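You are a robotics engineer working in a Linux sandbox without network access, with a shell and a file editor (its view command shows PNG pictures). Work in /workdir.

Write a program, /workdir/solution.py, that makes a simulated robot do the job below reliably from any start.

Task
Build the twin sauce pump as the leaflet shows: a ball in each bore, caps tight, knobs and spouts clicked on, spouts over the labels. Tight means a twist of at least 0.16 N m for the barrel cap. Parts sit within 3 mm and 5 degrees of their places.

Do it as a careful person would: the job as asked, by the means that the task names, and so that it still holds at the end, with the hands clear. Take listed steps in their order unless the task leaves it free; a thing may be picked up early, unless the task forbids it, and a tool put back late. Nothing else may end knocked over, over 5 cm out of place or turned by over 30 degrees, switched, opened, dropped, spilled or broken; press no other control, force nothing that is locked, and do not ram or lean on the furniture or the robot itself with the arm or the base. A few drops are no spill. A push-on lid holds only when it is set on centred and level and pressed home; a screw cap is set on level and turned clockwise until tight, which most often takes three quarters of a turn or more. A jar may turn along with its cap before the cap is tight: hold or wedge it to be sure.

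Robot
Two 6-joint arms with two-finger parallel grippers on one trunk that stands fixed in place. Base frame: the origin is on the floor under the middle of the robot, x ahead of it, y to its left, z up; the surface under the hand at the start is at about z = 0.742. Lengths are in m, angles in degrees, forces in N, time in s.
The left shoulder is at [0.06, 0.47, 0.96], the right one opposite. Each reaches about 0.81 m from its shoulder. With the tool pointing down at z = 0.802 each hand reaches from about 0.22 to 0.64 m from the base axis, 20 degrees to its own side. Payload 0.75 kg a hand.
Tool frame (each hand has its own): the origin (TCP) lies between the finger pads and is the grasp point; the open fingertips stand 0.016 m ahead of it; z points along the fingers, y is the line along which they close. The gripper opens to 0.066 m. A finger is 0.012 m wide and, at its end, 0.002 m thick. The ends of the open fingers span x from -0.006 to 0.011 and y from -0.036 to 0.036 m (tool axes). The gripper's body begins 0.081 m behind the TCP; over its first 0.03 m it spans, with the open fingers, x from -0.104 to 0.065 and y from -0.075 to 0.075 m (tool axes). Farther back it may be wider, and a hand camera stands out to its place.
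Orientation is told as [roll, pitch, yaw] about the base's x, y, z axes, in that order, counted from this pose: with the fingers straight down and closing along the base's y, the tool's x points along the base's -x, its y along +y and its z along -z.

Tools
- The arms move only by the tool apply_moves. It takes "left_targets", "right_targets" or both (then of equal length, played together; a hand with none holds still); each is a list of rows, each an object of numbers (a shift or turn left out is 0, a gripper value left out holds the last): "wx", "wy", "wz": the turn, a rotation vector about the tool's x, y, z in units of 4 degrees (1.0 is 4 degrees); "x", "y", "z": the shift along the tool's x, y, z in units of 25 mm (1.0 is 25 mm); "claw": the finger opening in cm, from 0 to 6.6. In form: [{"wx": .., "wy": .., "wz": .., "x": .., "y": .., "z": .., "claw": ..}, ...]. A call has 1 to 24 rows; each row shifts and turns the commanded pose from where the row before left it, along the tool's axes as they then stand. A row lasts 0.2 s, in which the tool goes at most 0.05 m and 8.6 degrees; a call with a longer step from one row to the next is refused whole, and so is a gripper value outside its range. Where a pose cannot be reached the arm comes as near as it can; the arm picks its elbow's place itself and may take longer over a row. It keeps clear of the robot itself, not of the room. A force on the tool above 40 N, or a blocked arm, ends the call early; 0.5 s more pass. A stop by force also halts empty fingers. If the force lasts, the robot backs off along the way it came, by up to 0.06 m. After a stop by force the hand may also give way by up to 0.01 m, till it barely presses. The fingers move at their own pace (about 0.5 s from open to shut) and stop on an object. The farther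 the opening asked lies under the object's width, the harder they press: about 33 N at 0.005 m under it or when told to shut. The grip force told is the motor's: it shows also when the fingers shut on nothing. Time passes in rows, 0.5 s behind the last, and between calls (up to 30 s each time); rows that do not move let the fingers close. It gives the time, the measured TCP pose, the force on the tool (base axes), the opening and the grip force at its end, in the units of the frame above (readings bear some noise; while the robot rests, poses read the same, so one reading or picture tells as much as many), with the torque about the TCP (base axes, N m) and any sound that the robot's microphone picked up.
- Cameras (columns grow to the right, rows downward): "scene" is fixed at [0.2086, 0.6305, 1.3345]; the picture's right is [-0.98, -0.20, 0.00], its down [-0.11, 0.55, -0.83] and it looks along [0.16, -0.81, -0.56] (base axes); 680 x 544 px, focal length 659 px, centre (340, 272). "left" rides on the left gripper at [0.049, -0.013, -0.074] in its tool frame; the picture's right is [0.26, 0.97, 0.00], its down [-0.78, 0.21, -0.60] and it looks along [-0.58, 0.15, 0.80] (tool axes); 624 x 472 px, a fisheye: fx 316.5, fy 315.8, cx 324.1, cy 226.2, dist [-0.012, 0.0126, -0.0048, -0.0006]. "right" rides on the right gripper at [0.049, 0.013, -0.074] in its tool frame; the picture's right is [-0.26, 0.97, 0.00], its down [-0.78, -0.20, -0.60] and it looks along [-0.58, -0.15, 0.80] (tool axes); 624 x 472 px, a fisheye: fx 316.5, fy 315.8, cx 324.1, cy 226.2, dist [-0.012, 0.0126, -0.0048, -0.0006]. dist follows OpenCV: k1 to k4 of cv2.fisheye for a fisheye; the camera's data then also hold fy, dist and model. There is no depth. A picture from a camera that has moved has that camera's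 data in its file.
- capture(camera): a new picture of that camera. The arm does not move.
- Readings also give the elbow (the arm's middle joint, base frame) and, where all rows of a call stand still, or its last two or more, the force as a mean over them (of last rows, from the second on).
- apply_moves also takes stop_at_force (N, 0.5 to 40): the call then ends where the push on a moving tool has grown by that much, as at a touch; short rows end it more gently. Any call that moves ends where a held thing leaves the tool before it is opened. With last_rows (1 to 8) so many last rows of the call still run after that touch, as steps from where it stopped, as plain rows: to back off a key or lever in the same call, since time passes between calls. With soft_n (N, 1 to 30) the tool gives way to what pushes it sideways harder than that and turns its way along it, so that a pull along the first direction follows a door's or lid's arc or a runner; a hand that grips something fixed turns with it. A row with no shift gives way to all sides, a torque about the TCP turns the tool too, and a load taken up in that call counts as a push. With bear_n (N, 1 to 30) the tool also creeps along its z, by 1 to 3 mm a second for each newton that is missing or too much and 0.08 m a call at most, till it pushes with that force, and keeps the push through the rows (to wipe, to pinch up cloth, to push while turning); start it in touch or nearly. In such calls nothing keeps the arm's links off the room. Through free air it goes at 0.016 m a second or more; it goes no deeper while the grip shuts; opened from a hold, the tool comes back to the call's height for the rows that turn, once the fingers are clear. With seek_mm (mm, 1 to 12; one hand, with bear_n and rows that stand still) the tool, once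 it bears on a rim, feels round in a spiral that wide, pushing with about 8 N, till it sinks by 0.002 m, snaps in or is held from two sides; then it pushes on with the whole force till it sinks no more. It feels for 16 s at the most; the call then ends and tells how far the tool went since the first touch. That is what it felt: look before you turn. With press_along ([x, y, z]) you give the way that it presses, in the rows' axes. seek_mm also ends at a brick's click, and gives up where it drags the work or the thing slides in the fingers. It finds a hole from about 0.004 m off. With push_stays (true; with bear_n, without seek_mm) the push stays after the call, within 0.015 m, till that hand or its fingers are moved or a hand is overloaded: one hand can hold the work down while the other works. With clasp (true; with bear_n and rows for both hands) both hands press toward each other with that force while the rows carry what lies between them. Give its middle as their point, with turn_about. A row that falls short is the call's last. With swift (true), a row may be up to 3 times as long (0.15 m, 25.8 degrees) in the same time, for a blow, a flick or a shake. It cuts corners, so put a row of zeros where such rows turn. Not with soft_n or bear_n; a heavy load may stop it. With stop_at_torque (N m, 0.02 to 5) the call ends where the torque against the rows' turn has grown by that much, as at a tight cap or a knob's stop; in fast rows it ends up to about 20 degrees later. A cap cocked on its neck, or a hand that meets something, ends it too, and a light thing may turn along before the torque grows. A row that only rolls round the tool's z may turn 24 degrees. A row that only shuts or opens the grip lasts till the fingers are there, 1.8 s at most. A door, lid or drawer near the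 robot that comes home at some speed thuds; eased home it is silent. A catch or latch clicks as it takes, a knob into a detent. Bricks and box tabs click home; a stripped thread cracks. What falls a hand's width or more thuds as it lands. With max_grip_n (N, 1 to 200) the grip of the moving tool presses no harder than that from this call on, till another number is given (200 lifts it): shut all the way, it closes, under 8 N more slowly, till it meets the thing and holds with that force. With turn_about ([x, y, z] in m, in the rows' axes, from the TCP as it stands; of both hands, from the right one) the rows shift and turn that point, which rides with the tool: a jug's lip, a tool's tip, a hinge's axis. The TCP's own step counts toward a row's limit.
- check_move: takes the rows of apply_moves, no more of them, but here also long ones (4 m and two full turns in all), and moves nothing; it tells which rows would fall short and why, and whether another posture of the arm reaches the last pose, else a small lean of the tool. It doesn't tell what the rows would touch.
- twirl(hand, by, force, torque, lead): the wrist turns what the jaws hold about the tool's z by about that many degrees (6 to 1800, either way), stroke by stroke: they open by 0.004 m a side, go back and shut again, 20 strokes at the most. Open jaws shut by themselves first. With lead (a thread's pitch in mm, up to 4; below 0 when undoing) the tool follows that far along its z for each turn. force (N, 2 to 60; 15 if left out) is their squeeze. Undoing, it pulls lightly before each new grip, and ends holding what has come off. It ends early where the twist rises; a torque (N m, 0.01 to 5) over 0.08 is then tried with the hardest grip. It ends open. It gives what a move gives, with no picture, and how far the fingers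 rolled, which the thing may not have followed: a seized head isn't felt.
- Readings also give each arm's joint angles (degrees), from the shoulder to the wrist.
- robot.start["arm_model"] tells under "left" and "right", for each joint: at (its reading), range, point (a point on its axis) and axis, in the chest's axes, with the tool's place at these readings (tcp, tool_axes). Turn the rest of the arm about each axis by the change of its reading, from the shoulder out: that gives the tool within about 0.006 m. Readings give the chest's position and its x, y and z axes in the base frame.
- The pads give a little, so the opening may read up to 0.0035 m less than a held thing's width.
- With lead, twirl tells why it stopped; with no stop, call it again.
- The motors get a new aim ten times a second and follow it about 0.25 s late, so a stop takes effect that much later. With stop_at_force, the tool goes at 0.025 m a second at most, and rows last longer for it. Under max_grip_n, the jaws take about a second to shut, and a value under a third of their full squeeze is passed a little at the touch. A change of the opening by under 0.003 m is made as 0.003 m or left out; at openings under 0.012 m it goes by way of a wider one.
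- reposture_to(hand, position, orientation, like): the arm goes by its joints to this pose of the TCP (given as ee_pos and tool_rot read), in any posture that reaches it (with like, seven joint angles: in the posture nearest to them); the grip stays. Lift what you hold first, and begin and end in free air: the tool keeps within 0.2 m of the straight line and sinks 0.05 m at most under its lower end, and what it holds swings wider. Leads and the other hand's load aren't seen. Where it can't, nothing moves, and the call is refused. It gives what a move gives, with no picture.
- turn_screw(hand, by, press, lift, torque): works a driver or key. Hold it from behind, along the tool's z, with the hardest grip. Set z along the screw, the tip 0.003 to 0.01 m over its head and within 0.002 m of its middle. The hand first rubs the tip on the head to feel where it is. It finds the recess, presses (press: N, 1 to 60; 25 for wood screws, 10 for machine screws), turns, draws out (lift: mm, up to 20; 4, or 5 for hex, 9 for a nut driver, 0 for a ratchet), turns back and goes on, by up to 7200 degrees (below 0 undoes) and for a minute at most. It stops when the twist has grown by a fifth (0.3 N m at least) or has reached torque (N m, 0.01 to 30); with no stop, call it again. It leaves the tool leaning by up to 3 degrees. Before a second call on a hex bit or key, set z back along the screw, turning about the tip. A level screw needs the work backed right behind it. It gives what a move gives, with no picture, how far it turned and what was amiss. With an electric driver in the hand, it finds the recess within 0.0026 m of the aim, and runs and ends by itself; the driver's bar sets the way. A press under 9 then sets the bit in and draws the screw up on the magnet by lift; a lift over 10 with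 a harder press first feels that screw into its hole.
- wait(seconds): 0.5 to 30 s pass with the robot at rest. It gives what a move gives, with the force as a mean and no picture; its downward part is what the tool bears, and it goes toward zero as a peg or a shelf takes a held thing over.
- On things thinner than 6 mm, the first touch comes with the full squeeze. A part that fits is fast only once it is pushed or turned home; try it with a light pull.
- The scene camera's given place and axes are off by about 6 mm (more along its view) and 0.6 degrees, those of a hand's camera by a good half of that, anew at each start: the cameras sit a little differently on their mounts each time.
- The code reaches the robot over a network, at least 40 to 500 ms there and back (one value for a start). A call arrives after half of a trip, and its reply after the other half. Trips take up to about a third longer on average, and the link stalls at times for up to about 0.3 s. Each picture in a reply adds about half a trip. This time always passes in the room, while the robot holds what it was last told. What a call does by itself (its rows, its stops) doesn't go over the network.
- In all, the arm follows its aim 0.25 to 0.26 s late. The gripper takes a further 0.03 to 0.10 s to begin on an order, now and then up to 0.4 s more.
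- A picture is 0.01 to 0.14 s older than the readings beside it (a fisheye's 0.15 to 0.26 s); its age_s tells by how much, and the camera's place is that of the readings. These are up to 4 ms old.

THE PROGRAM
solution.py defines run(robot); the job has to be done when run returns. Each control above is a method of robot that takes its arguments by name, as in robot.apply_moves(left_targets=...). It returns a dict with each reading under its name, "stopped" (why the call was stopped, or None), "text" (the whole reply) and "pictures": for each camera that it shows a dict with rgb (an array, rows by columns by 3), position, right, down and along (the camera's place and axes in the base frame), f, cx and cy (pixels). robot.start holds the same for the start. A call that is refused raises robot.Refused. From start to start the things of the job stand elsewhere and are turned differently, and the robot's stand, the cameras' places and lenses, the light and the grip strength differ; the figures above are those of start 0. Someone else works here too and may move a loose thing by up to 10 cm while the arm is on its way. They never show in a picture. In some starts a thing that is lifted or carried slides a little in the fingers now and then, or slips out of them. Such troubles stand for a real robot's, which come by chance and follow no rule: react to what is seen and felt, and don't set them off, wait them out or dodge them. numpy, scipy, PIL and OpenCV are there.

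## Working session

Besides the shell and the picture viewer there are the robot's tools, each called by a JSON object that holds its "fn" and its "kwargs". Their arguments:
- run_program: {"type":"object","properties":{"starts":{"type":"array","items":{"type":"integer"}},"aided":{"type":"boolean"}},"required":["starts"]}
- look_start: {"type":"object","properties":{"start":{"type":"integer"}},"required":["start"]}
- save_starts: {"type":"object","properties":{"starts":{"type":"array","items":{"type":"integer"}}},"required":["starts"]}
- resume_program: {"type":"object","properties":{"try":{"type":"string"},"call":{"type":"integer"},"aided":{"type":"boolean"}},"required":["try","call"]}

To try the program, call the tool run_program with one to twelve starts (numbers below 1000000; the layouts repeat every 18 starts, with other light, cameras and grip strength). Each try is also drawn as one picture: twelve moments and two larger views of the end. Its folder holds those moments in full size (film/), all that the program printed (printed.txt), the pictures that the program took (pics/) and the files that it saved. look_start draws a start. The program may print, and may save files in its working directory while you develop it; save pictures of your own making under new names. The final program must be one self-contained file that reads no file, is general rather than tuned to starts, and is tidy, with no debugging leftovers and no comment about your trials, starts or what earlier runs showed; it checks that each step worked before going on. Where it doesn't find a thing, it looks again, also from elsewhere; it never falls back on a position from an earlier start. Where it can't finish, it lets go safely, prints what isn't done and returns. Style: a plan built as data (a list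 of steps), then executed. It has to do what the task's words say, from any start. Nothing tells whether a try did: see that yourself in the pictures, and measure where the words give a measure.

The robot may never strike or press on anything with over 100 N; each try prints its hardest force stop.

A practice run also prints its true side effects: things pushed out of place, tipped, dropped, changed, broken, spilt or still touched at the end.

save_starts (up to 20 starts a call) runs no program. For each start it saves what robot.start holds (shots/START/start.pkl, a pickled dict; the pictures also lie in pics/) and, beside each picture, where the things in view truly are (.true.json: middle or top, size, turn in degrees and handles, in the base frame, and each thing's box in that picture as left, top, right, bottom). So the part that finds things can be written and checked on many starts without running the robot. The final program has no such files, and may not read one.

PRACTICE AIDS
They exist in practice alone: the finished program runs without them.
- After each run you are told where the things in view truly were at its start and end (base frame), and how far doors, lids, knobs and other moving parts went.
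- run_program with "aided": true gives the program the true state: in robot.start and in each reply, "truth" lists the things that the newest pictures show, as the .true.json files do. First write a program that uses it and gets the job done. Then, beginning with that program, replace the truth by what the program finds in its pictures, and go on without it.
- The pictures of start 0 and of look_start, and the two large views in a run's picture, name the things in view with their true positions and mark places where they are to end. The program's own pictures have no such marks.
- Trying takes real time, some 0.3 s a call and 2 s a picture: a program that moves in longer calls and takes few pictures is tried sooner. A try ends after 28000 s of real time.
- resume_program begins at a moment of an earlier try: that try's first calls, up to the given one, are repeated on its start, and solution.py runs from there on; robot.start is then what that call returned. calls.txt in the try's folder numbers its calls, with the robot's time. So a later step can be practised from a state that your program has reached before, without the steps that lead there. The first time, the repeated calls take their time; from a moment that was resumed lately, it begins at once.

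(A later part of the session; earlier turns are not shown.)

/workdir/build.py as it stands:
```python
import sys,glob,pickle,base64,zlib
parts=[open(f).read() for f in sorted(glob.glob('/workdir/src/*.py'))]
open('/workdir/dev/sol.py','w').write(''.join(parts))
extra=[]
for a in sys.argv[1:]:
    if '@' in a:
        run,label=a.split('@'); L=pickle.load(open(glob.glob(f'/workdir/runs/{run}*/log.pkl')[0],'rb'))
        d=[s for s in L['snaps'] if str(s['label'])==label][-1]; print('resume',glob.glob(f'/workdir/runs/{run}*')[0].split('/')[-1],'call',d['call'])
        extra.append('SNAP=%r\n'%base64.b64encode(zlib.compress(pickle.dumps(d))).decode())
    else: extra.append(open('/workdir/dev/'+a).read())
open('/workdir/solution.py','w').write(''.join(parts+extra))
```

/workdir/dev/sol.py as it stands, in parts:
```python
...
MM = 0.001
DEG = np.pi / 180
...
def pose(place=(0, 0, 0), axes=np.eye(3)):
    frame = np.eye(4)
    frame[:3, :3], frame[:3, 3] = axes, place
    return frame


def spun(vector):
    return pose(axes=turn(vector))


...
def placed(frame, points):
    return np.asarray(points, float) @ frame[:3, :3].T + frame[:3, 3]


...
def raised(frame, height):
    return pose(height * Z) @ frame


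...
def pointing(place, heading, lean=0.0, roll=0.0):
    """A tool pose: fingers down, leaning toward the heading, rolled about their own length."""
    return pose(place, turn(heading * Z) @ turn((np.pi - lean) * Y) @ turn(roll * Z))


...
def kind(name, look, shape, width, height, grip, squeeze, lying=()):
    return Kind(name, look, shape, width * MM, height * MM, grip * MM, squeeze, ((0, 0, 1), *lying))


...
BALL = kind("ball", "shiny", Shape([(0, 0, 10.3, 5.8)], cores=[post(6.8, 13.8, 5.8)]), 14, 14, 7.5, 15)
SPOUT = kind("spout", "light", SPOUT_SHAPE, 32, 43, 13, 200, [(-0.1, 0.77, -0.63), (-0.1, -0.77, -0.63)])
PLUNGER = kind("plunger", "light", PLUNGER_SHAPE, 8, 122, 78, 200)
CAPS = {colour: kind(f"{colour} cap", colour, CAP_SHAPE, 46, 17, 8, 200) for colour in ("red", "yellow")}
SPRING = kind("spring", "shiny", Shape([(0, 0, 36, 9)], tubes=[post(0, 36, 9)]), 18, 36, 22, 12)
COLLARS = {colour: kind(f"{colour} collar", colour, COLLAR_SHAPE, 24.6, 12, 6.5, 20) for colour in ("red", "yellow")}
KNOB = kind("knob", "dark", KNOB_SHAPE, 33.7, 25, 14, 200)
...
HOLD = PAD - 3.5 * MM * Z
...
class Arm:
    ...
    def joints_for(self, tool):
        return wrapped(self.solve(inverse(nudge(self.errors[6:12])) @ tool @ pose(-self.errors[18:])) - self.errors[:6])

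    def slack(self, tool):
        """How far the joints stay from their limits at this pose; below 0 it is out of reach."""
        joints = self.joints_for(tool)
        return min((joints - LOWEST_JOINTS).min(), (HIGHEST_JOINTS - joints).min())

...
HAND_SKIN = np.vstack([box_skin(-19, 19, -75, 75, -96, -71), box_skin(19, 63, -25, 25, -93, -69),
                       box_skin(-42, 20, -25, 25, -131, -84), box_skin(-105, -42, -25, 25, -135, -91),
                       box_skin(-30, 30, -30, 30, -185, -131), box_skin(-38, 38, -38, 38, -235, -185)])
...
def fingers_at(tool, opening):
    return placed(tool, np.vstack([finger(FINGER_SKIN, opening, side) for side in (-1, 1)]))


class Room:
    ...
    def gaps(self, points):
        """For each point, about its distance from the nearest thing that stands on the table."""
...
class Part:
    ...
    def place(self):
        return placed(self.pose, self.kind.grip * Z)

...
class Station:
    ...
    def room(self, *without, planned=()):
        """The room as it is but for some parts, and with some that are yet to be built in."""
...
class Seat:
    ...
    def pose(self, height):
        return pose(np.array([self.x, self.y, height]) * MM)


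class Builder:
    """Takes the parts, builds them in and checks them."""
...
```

```bash
cd /workdir && cat dev/t42.py; echo ------; cat dev/t41.py; echo ------; cat dev/hook.py; echo ------; cat dev/lg.py; echo -----; cat dev/t43.py; echo ----; cat dev/x6.py; echo ----; ls runs
```

```text
# dry run on a kinematic mock
from sol import *
import sol,pickle,sys,time
np.set_printoptions(precision=1,suppress=True,linewidth=200)
KINDS_={k.name:k for k in [BALL,SPOUT,PLUNGER,SPRING,KNOB,*CAPS.values(),*COLLARS.values()]}
class Mock:
    class Refused(Exception): pass
    def __init__(s,start): s.start=start; s.n=0; s.rows=0; s.pics=0
def send(self,path,opening=None,rest=2,**o):
    self.robot.n+=1; self.robot.rows+=len(path)+rest
    for q in path: self.joints=np.clip(self.joints,q-DEAD_BAND,q+DEAD_BAND); self.aim=self.links(q)[-1]
    if opening is not None: self.opening=opening
Arm.send=send
def look(self): self.robot.pics+=1; return 1
Arm.look=look; Arm.bear=lambda s,p,f: setattr(s,'snapped',True)
Station.sight=lambda s,p,v: True; Station.track_pump=lambda s,v:None; Builder.holds=lambda s,a,p:True
sol.fit_shape=lambda sh,g,*a,**k: Fit(g,None,1,100)
def shut(self,arm,part): arm.opening=part.kind.width; arm.load=inverse(arm.tool)@part.pose
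Builder.shut=shut
LOG=[]
_c=Builder.carry_out
def carry(self,part,move):
    q=[move.arm.joints_for(t)[2]/DEG for t in(move.taking,move.setting)]; l=[angle(t[:3,2],-Z)/DEG for t in(move.taking,move.setting)]; far=np.hypot(*(move.setting[:2,3]-[0,0]))
    pump=abs(move.setting[0,3])<0.06 and abs(move.setting[1,3])<0.09
    if move.cost>2.5 or not pump: LOG.append('%s%s(%d,%d)%s c%.1f l%d/%d e%d/%d'%(move.arm.name[0].upper(),part.kind.name.split()[-1],*part.place[:2]/MM,'' if pump else '>(%d,%d)'%tuple(move.setting[:2,3]/MM),move.cost,*l,*q))
    return _c(self,part,move)
Builder.carry_out=carry
_r=Builder.roll_up
def roll(self,arm,part): _r(self,arm,part); part.pose=levelled(part.pose)@spun(np.random.uniform(-1,1)*Z)
Builder.roll_up=roll
def stroke(self,arm,tools):
    self.tt=getattr(self,'tt',0)
    if self.tt==0: LOG.append('screw %s l%d n%d'%(arm.name[0],angle(tools[0][:3,2],-Z)/DEG+.5,len(tools)))
    for c,t in enumerate(tools[1:],1):
        arm.glide(t); self.tt+=15
        if self.tt>=720:
            if c<=2: self.tt=0
            return c
Builder.stroke=stroke
for k in map(int,sys.argv[1:]):
    *parts,lf,errs,start=pickle.load(open('/workdir/tmp/L%d.pkl'%k,'rb')); r=Mock(start); b=Builder(r); st=b.station; st.leaflet=lf; st.parts=[Part(KINDS_[n],p) for n,p in parts]; np.random.seed(k)
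    for a,e in zip(st.arms,errs): a.errors=e; a.sightings=[None]*9; a.joints=a.wish=a.joints_for(pointing(a.base*[1,1,0]+[0.21,-a.side*0.05,0.28],0))
    LOG.clear(); t0=time.time(); ok=all(carry_through(r,b,s) for s in PLAN[1:])
    if not ok:
        seat=[s for s in SEATS if s not in b.seated][0]; p=b.loose(seat)[0]; room=st.room(p); print('   part',p.place/MM,p.tilt/DEG,np.arctan2(-p.pose[1,2],-p.pose[0,2])/DEG,'leaflet',np.array(lf)/MM,[(q.kind.name,((q.place-p.place)[:2]/MM).round().tolist()) for q in st.parts if 0<np.linalg.norm(q.place-p.place)<0.08])
        for nm,S in(('take',Site.of(room,p)),('seat',b.site(room,seat))):
          for a in st.arms:
            o=[]
            for l in LEANS:
                T=[S.tool(j,l) for j in range(24) if S.suits(j,l)]; T=[t for t in T if min(a.slack(t),a.slack(raised(t,S.rise)))>0]
                if T: o.append('%d:%d f%.1f c%.0f'%(round(l/DEG),len(T),fingers_at(T[0],p.kind.width)[:,2].min()/MM,max(min(room.clearance(t,gape(p.kind)),room.clearance(raised(t,S.rise),gape(p.kind,15*MM))-4*MM) for t in T)/MM))
            print('   ',nm,a.name,' '.join(o))
    print(k,ok,'pump',(-st.arms[0].base[:2]+[0.06,0.47]).round(2).tolist(),'calls',r.n,'rows',r.rows,'pics',r.pics,'t%.0f'%(time.time()-t0),'; '.join(LOG),flush=True)
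------
# offline: search + planner on surveyed layouts
from lg import *
import sys
def builder(k,search=True):
    R,A,vs,T=survey(k); r=FR(); r.start=R.L['start']; b=Builder(r); st=b.station
    for a in st.arms: a.errors=A[a.name].errors; a.sightings=[None]*9
    st.leaflet=find_leaflet(vs); kinds=[s.kind for s in SEATS if s.kind is not PLUNGER]; out=[]
    for looks in (("red", "yellow"), ("dark", "light"), ("shiny",)):
        f=st.search([kind for kind in kinds if kind.look in looks], vs); st.parts+=[p for _,p in f]
        for m,p in f:
            tt=min(T,key=lambda t:np.linalg.norm((t[1]-p.middle)[:2])); d=np.linalg.norm((tt[1]-p.middle)[:2])/MM; ok=tt[0].split()[-1]==p.kind.name.split()[-1]
            if not ok or d>2.6 or m<0.5: out.append('%s %.2f %s %.1f'%(p.kind.name,m,'' if ok else 'WRONG '+tt[0],d))
    print(k,len(st.parts),out); pickle.dump([(p.kind.name,p.pose) for p in st.parts]+[st.leaflet,[a.errors for a in st.arms],r.start],open('/workdir/tmp/L%d.pkl'%k,'wb'))
for k in map(int,sys.argv[1:]): builder(k)
------

# ======================= dev only =======================
import pickle, time, base64, zlib
np.set_printoptions(precision=2, suppress=True, linewidth=200)
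LOG=dict(calls=[],looks=[],notes=[],snaps=[],first=0)
SNAP=None
class Rec:
    def __init__(s,r):
        s.r=r; s.start=r.start; s.Refused=r.Refused; s.shots=0; s.truth=r.start.get('truth')
        if SNAP:
            s.snap=pickle.loads(zlib.decompress(base64.b64decode(SNAP))); s.start=s.snap['start']; LOG['first']=s.snap['call']
        LOG['start']={**s.start,'pictures':{h:{k:v for k,v in p.items() if k!='rgb'} for h,p in s.start['pictures'].items()}}
        LOG['start0']=LOG['start']; LOG['pictures0']=None if SNAP else s.start['pictures']
    def __getattr__(s,n):
        f=getattr(s.r,n)
        def g(**kw):
            out=f(**kw)
            d={k:v for k,v in out.items() if k!='pictures'}
            if out.get('truth'): s.truth=out['truth']
            if n=='capture':
                s.shots+=1; d['cam']={k:v for k,v in out['pictures'][kw['camera']].items() if k!='rgb'}; d['shot']=s.shots
            LOG['calls'].append((n,kw,d)); return out
        return g
TAG=['']
_look=Arm.look
def _logged(self):
    v=_look(self)
    LOG['looks'].append(dict(tag=TAG[0],hand=self.name,call=LOG['first']+len(LOG['calls']),shot=self.robot.shots,joints=self.joints.copy(),tool=v.tool.copy(),mount=self.mount(),opening=self.opening,cam=LOG['calls'][-1][2]['cam'],
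        load=None if self.load is None else self.load.copy(),truth=LOG['calls'][-1][2].get('truth')))
    v.shot=self.robot.shots
    return v
Arm.look=_logged
def note(*a,**k): LOG['notes'].append((LOG['first']+len(LOG['calls']),a,k))
def save(): pickle.dump(LOG,open('log.pkl','wb'))
KINDS_={k.name:k for k in [BALL,SPOUT,PLUNGER,SPRING,KNOB,*CAPS.values(),*COLLARS.values()]}
ARMKEYS=('errors','bias','lead','wish','aim','read','joints','opening','load')
def snap(st,label,**extra):
    import copy
    d=dict(label=label,call=LOG['first']+len(LOG['calls']),start=LOG['start'],extra=copy.deepcopy(extra),leaflet=st.leaflet,working=st.arms.index(st.working) if st.working else None,
        arms=[{k:copy.deepcopy(getattr(a,k)) for k in ARMKEYS} for a in st.arms],
        parts=[{**copy.deepcopy({k:v for k,v in vars(p).items() if k!='kind'}),'kind':p.kind.name} for p in st.parts])
    LOG['snaps'].append(d)
def restore(st,d):
    for a,s in zip(st.arms,d['arms']): a.wish=s['joints']; vars(a).update(s); a.sightings=[None]*9
    st.leaflet=d['leaflet']; st.working=None if d['working'] is None else st.arms[d['working']]
    st.parts=[Part(**{**p,'kind':KINDS_[p['kind']]}) for p in d['parts']]
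    return d['extra']
def origin_of(T):
    pl=np.array([t['centre'] for t in T if t['name']=='plunger']); m=pl.mean(0)
    if len(pl)<2: m=pl[0]-[0,0.245*np.sign(pl[0][1]),0]
    return np.array([m[0]-0.12,m[1],0.742])
def run(robot):
    robot=Rec(robot)
    try: work(robot)
    finally: save()
------
from sol import *
import pickle,glob,ut,time
np.set_printoptions(precision=2,suppress=True,linewidth=220)
class FR: pass
class Run:
    def __init__(s,name):
        s.dir=sorted(glob.glob(f'/workdir/runs/{name}*' if name[-1]!='/' else f'/workdir/runs/{name[:-1]}'))[0]; s.L=pickle.load(open(s.dir+'/log.pkl','rb'))
        s.files=sorted([f for f in glob.glob(s.dir+'/pics/*.png')],key=lambda f:int(f.split('/')[-1].split('_')[0]))
        s.files=s.files[len(s.files)-sum(c[0]=='capture' for c in s.L['calls']):]
        s.looks=s.L['looks']; s.calls=s.L['calls']; s.notes=s.L['notes']
    def arm(s,h):
        r=FR(); r.start=s.L.get('start0',s.L['start']); a=Arm(r,h)
        for n,x,k in s.notes:
            if x[0]=='errors' and x[1]==h: a.errors=x[2]
        return a
    def pic(s,l): return {**l['cam'],'rgb':cv2.imread(s.files[l['shot']-1])[:,:,::-1].copy()}
    def view(s,l,arm=None):
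        if arm is None: return View(s.pic(l),l['tool'],l['mount'],l['opening'],l['joints'])
        return View(s.pic(l),arm.tool_at(l['joints']),arm.mount(),l['opening'],l['joints'])
def bgr(v,g=0.75): return np.ascontiguousarray((255*(v.rgb[:,:,::-1]/255.)**g).astype(np.uint8))
def crop(v,centre,half,out=400,shapes=(),g=0.75):
    c=v.project(centre); s=out/2/(half*316/np.linalg.norm(centre-v.eye))
    M=np.array([[s,0,out/2-s*c[0]],[0,s,out/2-s*c[1]]]); im=cv2.warpAffine(bgr(v,g),M,(out,out),flags=cv2.INTER_CUBIC)
    for sh,fr in shapes:
        p,_=sh.outline(placed(inverse(fr),v.eye)); px=v.project(placed(fr,p)); ok=v.shows(px)
        for q,o in zip(px*s+M[:,2],ok): cv2.circle(im,(int(round(q[0]*4)),int(round(q[1]*4))),4,(0,255,0) if o else (255,128,0),-1,cv2.LINE_AA,2)
    return im
def rows_to(frame,rows):
    out=[]
    for r in rows:
        frame=frame@nudge(np.array([r.get(k,0)*0.025 for k in 'xyz']+[r.get(k,0)*4*DEG for k in('wx','wy','wz')])); out.append(frame)
    return out
def trace(R,h):
    a=R.arm(h); aim=a.aim; out=[]
    for i,(n,kw,d) in enumerate(R.calls):
        if h+'_targets' in kw:
            fr=rows_to(aim,kw[h+'_targets']); aim=fr[-1]; a.note(d)
            out.append((i,a.solve(aim),a.joints.copy(),d,len(fr)))
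            if d['stopped']: aim=a.read
    return out
def arms007(name):
    R=Run(name); E=pickle.load(open('/workdir/dev/E007.pkl','rb')); A={}
    for h in('left','right'): A[h]=R.arm(h); A[h].errors=E[name,h]
    return R,A
def groups(name,tag):
    R,A=arms007(name); G={}
    for l in R.looks:
        if l['tag']==tag: G.setdefault(tuple(l['truth'][1]),(l['truth'][0],[]))[1].append(R.view(l,A[l['hand']]))
    return [(np.array(c),t,vs) for c,(t,vs) in G.items()]
def mosaic(vs,z=0,xr=(-0.3,0.32),yr=(-0.42,0.42),res=0.001,grid=0.05):
    xs=np.arange(xr[1],xr[0],-res); ys=np.arange(yr[1],yr[0],-res); P=np.stack(np.meshgrid(xs,ys,[z],indexing='ij'),-1)[:,:,0]
    best=np.zeros(P.shape[:2]); im=np.zeros(P.shape,np.uint8)
    for v in vs:
        px=v.project(P); d=np.linalg.norm(P-v.eye,axis=2); q=v.shows(px)*(v.eye[2]/d)**3/d
        c=cv2.remap(bgr(v),px[...,0].astype(np.float32),px[...,1].astype(np.float32),cv2.INTER_CUBIC); im[q>best]=c[q>best]; best=np.maximum(best,q)
    for x in np.arange(np.ceil(xr[0]/grid)*grid,xr[1],grid):
        for y in np.arange(np.ceil(yr[0]/grid)*grid,yr[1],grid): cv2.drawMarker(im,(int(round((yr[1]-y)/res)),int(round((xr[1]-x)/res))),(0,255,0),0,5)
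        cv2.putText(im,'%d'%round(x*1000),(0,int((xr[1]-x)/res)),0,0.4,(0,255,0),1)
    for y in np.arange(np.ceil(yr[0]/grid)*grid,yr[1],grid): cv2.putText(im,'%d'%round(y*1000),(int((yr[1]-y)/res)-12,im.shape[0]-4),0,0.4,(0,255,0),1)
    return im
KINDS_={k.name:k for k in [BALL,SPOUT,PLUNGER,SPRING,KNOB,*CAPS.values(),*COLLARS.values()]}
def station(R,label):
    d=[s for s in R.L['snaps'] if str(s['label'])==str(label)][-1]; r=FR(); r.start=d['start']; st=Station(r)
    for a,s in zip(st.arms,d['arms']): vars(a).update(s); a.sightings=[None]*9
    st.leaflet=d['leaflet']; st.parts=[Part(**{**p,'kind':KINDS_[p['kind']]}) for p in d['parts']]; return st
import lay
SURVEYS={**{k:'010_start%d'%k for k in(0,3,5)},**{k:'027_start%d'%k for k in(1,2,4,6,7,8,9,12,13,14,15,16)}}
def survey(k):
    name=SURVEYS[k]; R=Run(name+'/'); A={h:R.arm(h) for h in('left','right')}
    vs=[R.view(l,A[l['hand']]) for l in R.looks if l['tag']=='cal']; O,T=lay.layout(k)
    return R,A,vs,[(t['name'],np.array(t['centre'])-O,t) for t in T]
-----
from lg import *
out=pickle.load(open('/workdir/runs/028_start0/hand.pkl','rb')); ims=[]
for roll,op,T,pic in out:
    if roll not in(0,90,180,-90): continue
    c=ut.Cam(pic); res=0.0005; zs=np.arange(-0.26,0.04,res); us=np.arange(0.13,-0.13,-res)
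    ax=Y if roll%180 else X
    P=placed(T,zs[None,:,None]*Z+us[:,None,None]*ax); uv=c.proj(P).astype(np.float32)
    im=cv2.remap((255*(pic['rgb'][:,:,::-1]/255.)**0.55).astype(np.uint8),uv[...,0],uv[...,1],cv2.INTER_CUBIC)
    for z in range(-260,40,20):
        for u in range(-120,130,20): cv2.circle(im,(int((z+260)*2),int((130-u)*2)),1,(0,255,0),-1)
        cv2.putText(im,str(z),(int((z+260)*2)-10,515),0,0.35,(0,0,255),1)
    for u in range(-120,130,20): cv2.putText(im,str(u),(0,int((130-u)*2)),0,0.35,(0,0,255),1)
    ims.append(im); print(roll,op,placed(inverse(T),c.p))
ut.sheet(ims,3,'/workdir/tmp/a.png')
----

def run(robot):
    import pickle
    arm=Arm(robot,'left'); arm.errors[:]=0; cam=robot.start['pictures']['scene']; C=np.array(cam['position']); out=[]
    for mid,z in(((0.36,0.33,1.12),None),):
        mid=np.array(mid); d=unit(mid-C); z=unit(X-d*(X@d))
        for roll,op in((0,66),(45,66),(90,66),(90,20),(135,66),(180,66),(-90,20),(-45,20)):
            R=np.stack([np.cross(d,z),d,z],1)@turn(roll*DEG*Z); T=pose(mid+0.09*z,R)
            if arm.slack(T)<-0.2: print('skip',roll,arm.joints_for(T)/DEG); continue
            arm.travel(arm.swing(arm.joints,arm.joints_for(T)),opening=op*MM,rest=4)
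            out.append((roll,op,arm.read,robot.capture(camera='scene')['pictures']['scene']))
    pickle.dump(out,open('hand.pkl','wb'))
----
002_start1
003_start0
004_start0
005_start1
005_start10
005_start2
006_start0
007_start0
007_start5
007_start9
008_start0
008_start5
009_start0
009_start5
010_start0
010_start3
010_start5
011_start0
012_start0
013_start0
014_start0
015_start0
016_start0
017_start0
018_start0
019_start0
020_start0
021_start0
022_start0
023_start0
024_start0
025_start0
026_start0
027_start1
027_start12
027_start13
027_start14
027_start15
027_start16
027_start2
027_start4
027_start6
027_start7
027_start8
027_start9
028_start0
```

```bash
cd /workdir && cat dev/lay.py dev/ut.py | head -80; cat > dev/t44.py <<'E'
# what limits the ball grips
from sol import *
import sol,pickle,sys
np.set_printoptions(precision=1,suppress=True,linewidth=200)
KINDS_={k.name:k for k in [BALL,SPOUT,PLUNGER,SPRING,KNOB,*CAPS.values(),*COLLARS.values()]}
class Mock:
    def __init__(s,start): s.start=start
def load(k):
    *parts,lf,errs,start=pickle.load(open('/workdir/tmp/L%d.pkl'%k,'rb')); b=Builder(Mock(start)); st=b.station; st.leaflet=lf; st.parts=[Part(KINDS_[n],p) for n,p in parts]
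    for a,e in zip(st.arms,errs): a.errors=e; a.sightings=[None]*9
    return b,st
if __name__=='__main__':
  for k,xy in((3,(110,-290)),(5,(167,222)),(6,(133,-113)),(7,(133,61))):
    b,st=load(k); p=min(st.parts,key=lambda p:np.hypot(*(p.place[:2]/MM-xy))); room=st.room(p)
    print(k,p.kind.name,p.place/MM,'leaflet',np.array(st.leaflet)/MM,'bases',[a.base/MM for a in st.arms],[(q.kind.name,((q.place-p.place)[:2]/MM).round().tolist()) for q in st.parts if 0<np.linalg.norm((q.place-p.place)[:2])<0.1])
    for a in st.arms:
      for cant in (0,10,-10,20,-20,30,-30):
        best=[]
        for lean in range(-48,49,8):
            for h in range(0,360,10):
                T=pose(p.place)@spun(h*DEG*Z)@spun(cant*DEG*X)@pointing(np.zeros(3),0,lean*DEG)@pose(-HOLD)
                s=min(a.slack(T),a.slack(raised(T,0.04)))
                if s<0: continue
                body=placed(T,HAND_SKIN); f=fingers_at(T,20*MM)
                gb=room.gaps(body); gf=room.gaps(f)
                best.append((min(gb.min()-4*MM,gf.min())/MM,lean,h,gb.min()/MM,HAND_SKIN[gb.argmin()]/MM,body[gb.argmin()]/MM,gf.min()/MM,f[gf.argmin()]/MM,'low',f[:,2].min()/MM,'elbow',a.joints_for(T)[2]/DEG))
        if best: print('  ',a.name,cant,*[('%.1f'%v if isinstance(v,float) else v) for v in max(best,key=lambda e:e[0])])
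E
cd dev && python3 ../build.py && time python3 t44.py
```

```text
import json,glob,numpy as np,pickle
def layout(k):
    T={}
    for f in glob.glob(f'/workdir/shots/{k}/pics/*.true.json'):
        j=json.load(open(f)); j=j if isinstance(j,list) else j.get('things',j.get('truth'))
        for t in j: T[t['name'],tuple(t['centre'])]=t
    T=list(T.values()); pl=np.array([t['centre'] for t in T if t['name']=='plunger']); m=pl.mean(0)
    if len(pl)<2: m=pl[0]-[0,0.245*np.sign(pl[0][1]),0]
    O=np.array([m[0]-0.12,m[1],0.742]); return O,T
if __name__=='__main__':
    for k in range(18):
        O,T=layout(k); P=np.array([t['centre'] for t in T])-O
        d=np.linalg.norm(P[:,None,:2]-P[None,:,:2],axis=2)+np.eye(len(P)); r=np.array([max(t['size'][:2])/2 if t['name']!='spout' else 0.025 for t in T]); g=d-r-r[:,None]
        print(k,len(T),O[:2].round(2),'gap %d'%(g.min()*1000),' '.join('%s(%d,%d%s)'%(t['name'].split()[-1],p[0]*1000,p[1]*1000,' t%d'%t['tilt'] if t['tilt'] not in(0,129) else '') for t,p in zip(T,P) if t['name']!='plunger' and (p[0]>0.15 or p[0]<-0.175 or abs(p[1])>0.28 or t['tilt'] not in (0,129))))
import pickle,numpy as np,cv2
def load(run):
    return pickle.load(open(f'/workdir/runs/{run}/log.pkl','rb'))
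def caps(L,tag=None):
    return [e for e in L['log'] if e['kind']=='cap' and (tag is None or e['tag']==tag)]
def img(e): return e['pictures'][e['hand']]['rgb'][:,:,::-1].copy()
def sheet(ims,cols,path,scale=1,flip=False,labels=None):
    out=[]
    for i,im in enumerate(ims):
        im=np.ascontiguousarray(im[::-1,::-1] if flip else im)
        if scale!=1: im=cv2.resize(im,None,fx=scale,fy=scale,interpolation=cv2.INTER_CUBIC if scale>1 else cv2.INTER_AREA)
        im=im.copy(); cv2.putText(im,str(i if labels is None else labels[i]),(5,18),0,0.55,(0,255,0),2); out.append(im)
    H=max(o.shape[0] for o in out); W=max(o.shape[1] for o in out)
    out=[cv2.copyMakeBorder(o,0,H-o.shape[0],0,W-o.shape[1],cv2.BORDER_CONSTANT) for o in out]
    while len(out)%cols: out.append(out[0]*0)
    cv2.imwrite(path,np.vstack([np.hstack(out[i:i+cols]) for i in range(0,len(out),cols)]))
from scipy.spatial.transform import Rotation as Rot
class Cam:
    def __init__(s,pic,p=None,R=None):
        s.pic=pic; s.p=np.array(pic['position'],float) if p is None else p
        if R is None:
            R=np.stack([pic['right'],pic['down'],pic['along']],1); u,_,vt=np.linalg.svd(R); R=u@vt
        s.R=R; s.f=np.array([pic['f'],pic.get('fy',pic['f'])]); s.c=np.array([pic['cx'],pic['cy']]); s.k=pic.get('dist')
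    def moved(s,x):
        return Cam(s.pic,s.p+x[:3],Rot.from_rotvec(x[3:6]).as_matrix()@s.R)
    def proj(s,P):
        q=(np.asarray(P,float)-s.p)@s.R
        if s.k is None: return q[...,:2]/q[...,2:]*s.f+s.c
        r=np.hypot(q[...,0],q[...,1])+1e-12; t=np.arctan2(r,q[...,2]); t2=t*t;k=s.k
        td=t*(1+t2*(k[0]+t2*(k[1]+t2*(k[2]+t2*k[3]))))
        return q[...,:2]*(td/r)[...,None]*s.f+s.c
    def ray(s,uv):
        m=(np.asarray(uv,float)-s.c)/s.f
        if s.k is None: q=np.concatenate([m,np.ones_like(m[...,:1])],-1)
        else:
            td=np.linalg.norm(m,axis=-1)+1e-12; t=td.copy();k=s.k
            for _ in range(6):
                t2=t*t; t=td/(1+t2*(k[0]+t2*(k[1]+t2*(k[2]+t2*k[3]))))
            q=np.concatenate([m*(np.sin(t)/td)[...,None],np.cos(t)[...,None]],-1)
        d=q@s.R.T; return d/np.linalg.norm(d,axis=-1,keepdims=True)
    def onz(s,uv,z):
        d=s.ray(uv); return s.p+d*((z-s.p[2])/d[...,2])[...,None]
def top(cam,z,xr,yr,res=0.001):
    xs=np.arange(xr[1],xr[0],-res); ys=np.arange(yr[1],yr[0],-res)
    X,Y=np.meshgrid(xs,ys,indexing='ij'); uv=cam.proj(np.stack([X,Y,X*0+z],-1)).astype(np.float32)
    return cv2.remap(cam.pic['rgb'][:,:,::-1].copy(),uv[...,0],uv[...,1],cv2.INTER_CUBIC)
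def cam(e): return Cam(e['pictures'][e['hand']])
def grid(im,xr,yr,res,step):
    for x in np.arange(np.ceil(xr[0]/step)*step,xr[1],step):
        r=int(round((xr[1]-x)/res)); cv2.line(im,(0,r),(8,r),(0,255,0),1); cv2.putText(im,'%.2f'%x,(10,r+4),0,0.35,(0,255,0),1)
    for y in np.arange(np.ceil(yr[0]/step)*step,yr[1],step):
        c=int(round((yr[1]-y)/res)); cv2.line(im,(c,im.shape[0]-8),(c,im.shape[0]),(0,255,0),1); cv2.putText(im,'%.2f'%y,(c-14,im.shape[0]-10),0,0.35,(0,255,0),1)
    return im
R0=np.diag([-1.,1,-1])
def RR(rpy): return Rot.from_euler('xyz',rpy,degrees=True).as_matrix()@R0
def rotv(v): return Rot.from_rotvec(v).as_matrix()
class Kin:
    def __init__(s,st,h):
        m=st['arm_model'][h]; k=[0,1,3,4,5,6]; c=np.array(st['chest position'])
        s.q0=np.radians(m['at'])[k]; s.pt=np.array(m['point'])[k]+c; s.ax=np.array(m['axis'])[k]; s.ax/=np.linalg.norm(s.ax,axis=1)[:,None]
        s.p0=np.array(m['tcp'])+c; u,_,vt=np.linalg.svd(np.array(m['tool_axes']).T); s.R0=u@vt
    def fk(s,q,full=False):
        R=np.eye(3); t=np.zeros(3); A=[];P=[]
        for i in range(6):
            A.append(R@s.ax[i]); P.append(R@s.pt[i]+t)
            Ri=rotv(s.ax[i]*(q[i]-s.q0[i])); t=t+R@(s.pt[i]-Ri@s.pt[i]); R=R@Ri
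3 ball [ 110.  -290.     7.5] leaflet [-231.  189.] bases [array([-294.4,  464.4,  217.7]), array([-285.6, -476.4,  218.4])] [('plunger', [10.0, 45.0]), ('spout', [-67.0, 7.0])]
   right 0 0.8 -8 190 6.7 [-19.   42.9 -71. ] [  84.3 -338.    86.7] 0.8 [ 119.3 -249.8   77.5] low 3.4 elbow 95.8
   right 10 0.3 8 290 4.3 [ 19.   42.9 -96. ] [ 122.1 -253.   118.2] 0.4 [ 123.  -248.2   76. ] low 1.4 elbow 96.2
   right -10 -1.0 0 100 3.0 [ 45.4  25.  -69. ] [  79.2 -338.2   83. ] 8.3 [ 114.8 -271.8   39.7] low 2.0 elbow 96.4
   right 20 5.3 0 270 9.3 [-42. -25. -84.] [  53.6 -335.3   89.3] 6.9 [  67.5 -293.6   36.3] low 0.2 elbow 104.3
   right -20 1.3 -8 80 5.3 [-19.  -42.9 -96. ] [ 121.1 -254.3  119.8] 4.0 [  64.4 -290.1   37. ] low -0.4 elbow 96.2
   right 30 -1.8 -8 90 2.2 [ 63. -25. -69.] [ 176.  -337.8   71.7] 3.9 [ 140.2 -271.7   15.9] low -2.0 elbow 50.7
   right -30 2.4 8 260 6.4 [-42.  25. -84.] [ 175.8 -333.6   82.9] 7.8 [ 114.6 -255.5   80.9] low -2.0 elbow 53.7
5 ball [167.5 222.    7.5] leaflet [-211.  209.] bases [array([-430. ,  415.2,  216.4]), array([-441.1, -526.7,  217.8])] [('plunger', [-48.0, 23.0])]
   left 0 1.1 -32 220 6.5 [ 19.  -42.9 -71. ] [116.4 235.1  86.3] 1.1 [143.4 225.1  13.1] low 1.9 elbow 36.6
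   left 10 -0.5 -24 230 3.5 [ 36.6 -25.  -93. ] [126.1 240.6 111.1] 0.1 [143.  222.3  12.1] low 0.3 elbow 41.1
   left -10 1.5 -40 210 5.5 [-105.  -15.  -91.] [ 31.7 158.8  19.3] 1.8 [144.2 228.2  13.8] low -0.3 elbow 39.5
   left 20 -1.4 -8 190 2.6 [-21.3   5.  -84. ] [125.7 241.7  95.4] 0.5 [137.8 253.   29.6] low -0.4 elbow 41.4
   left -20 -2.2 0 100 1.8 [-31.7  15.  -84. ] [115.2 248.3  92.7] -2.0 [132.2 233.1  27.8] low 0.2 elbow 43.7
   left 30 -1.9 16 330 3.8 [ 19.   53.6 -96. ] [126.9 241.5 120.5] -1.9 [141.7 205.9  10.1] low -2.5 elbow 45.0
   left -30 -3.3 -8 120 0.7 [-21.3 -25.  -93.4] [123.  241.4 107.5] -2.4 [142.6 222.3   8.7] low -2.0 elbow 55.7
6 ball [ 133.5 -113.5    7.5] leaflet [-211.  209.] bases [array([-383.3,  408.8,  217.9]), array([-385. , -528.6,  219. ])] [('yellow cap', [-32.0, 79.0])]
   right 0 -2.0 32 70 9.8 [  30.   -30.  -163.4] [ 122.1 -232.4  142.2] -2.0 [ 140.3 -127.3   10. ] low 1.9 elbow 37.0
   right 10 -1.8 -32 250 8.4 [-105.   25.  -91.] [ 101.6 -257.8   41.4] -1.8 [ 141.2 -123.8    7.5] low -0.0 elbow 48.5
   right -10 0.1 24 80 26.2 [ 63. -15. -69.] [ 124.3 -200.8   59.2] 0.1 [ 142.7 -121.9    8.7] low 0.3 elbow 33.1
   right 20 -0.8 -16 250 21.2 [ 19. -75. -71.] [ 37.5 -86.9  61. ] -0.8 [ 140.3 -123.7   11.2] low -1.0 elbow 35.5
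   right -20 0.2 16 80 30.8 [-19.  75. -71.] [ 34.9 -97.6  62.7] 0.2 [ 142.  -121.8   11.4] low -1.0 elbow 35.3
   right 30 -0.3 -8 260 22.2 [ 63. -25. -93.] [ 64.6 -56.2  92.3] -0.3 [ 110.3 -122.3    8.7] low -2.0 elbow 37.0
   right -30 0.7 8 80 16.9 [-19.  75. -71.] [ 29.3 -84.4  44. ] 0.7 [ 115.7 -121.3   12.1] low -2.0 elbow 34.0
7 ball [133.5  61.5   7.5] leaflet [-211.  209.] bases [array([-393.7,  561.3,  216.2]), array([-397.2, -380. ,  218.8])] [('ball', [31.0, -48.0])]
   right 0 -3.5 40 30 0.5 [ 19.   42.9 -96. ] [41.5 57.9 80.2] 19.6 [60.1 63.  42.4] low 1.6 elbow 44.4
   right 10 5.0 32 30 9.0 [ 63.  25. -69.] [43.4 30.4 48.4] 23.2 [141.7  31.9  33.7] low -0.1 elbow 34.8
   right -10 -9.5 32 50 -5.5 [ 19.   64.3 -96. ] [28.5 57.4 78.4] 19.6 [62.2 46.5 43.5] low -0.1 elbow 34.8
   right 20 -1.4 32 30 2.6 [ 19. -75. -71.] [129.7 -46.6  40.3] 18.2 [149.3  30.9  32. ] low -1.8 elbow 36.8
   right -20 -3.2 40 90 0.8 [ 63.  15. -69.] [111.3 -36.4  24.7] 17.7 [153.5  33.1  31.5] low -2.1 elbow 40.4
   right 30 6.7 -16 290 10.7 [ 54.2 -25.  -93. ] [52.3 53.2 94.6] 24.5 [66.8 43.8 50.5] low -2.5 elbow 36.4
   right -30 6.0 16 110 10.0 [-19.  75. -71.] [32.5 23.2 44.5] 22.8 [65.5 48.1 52.1] low -2.5 elbow 35.6
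real	0m8.864s
user	0m8.221s
sys	0m0.752s
```

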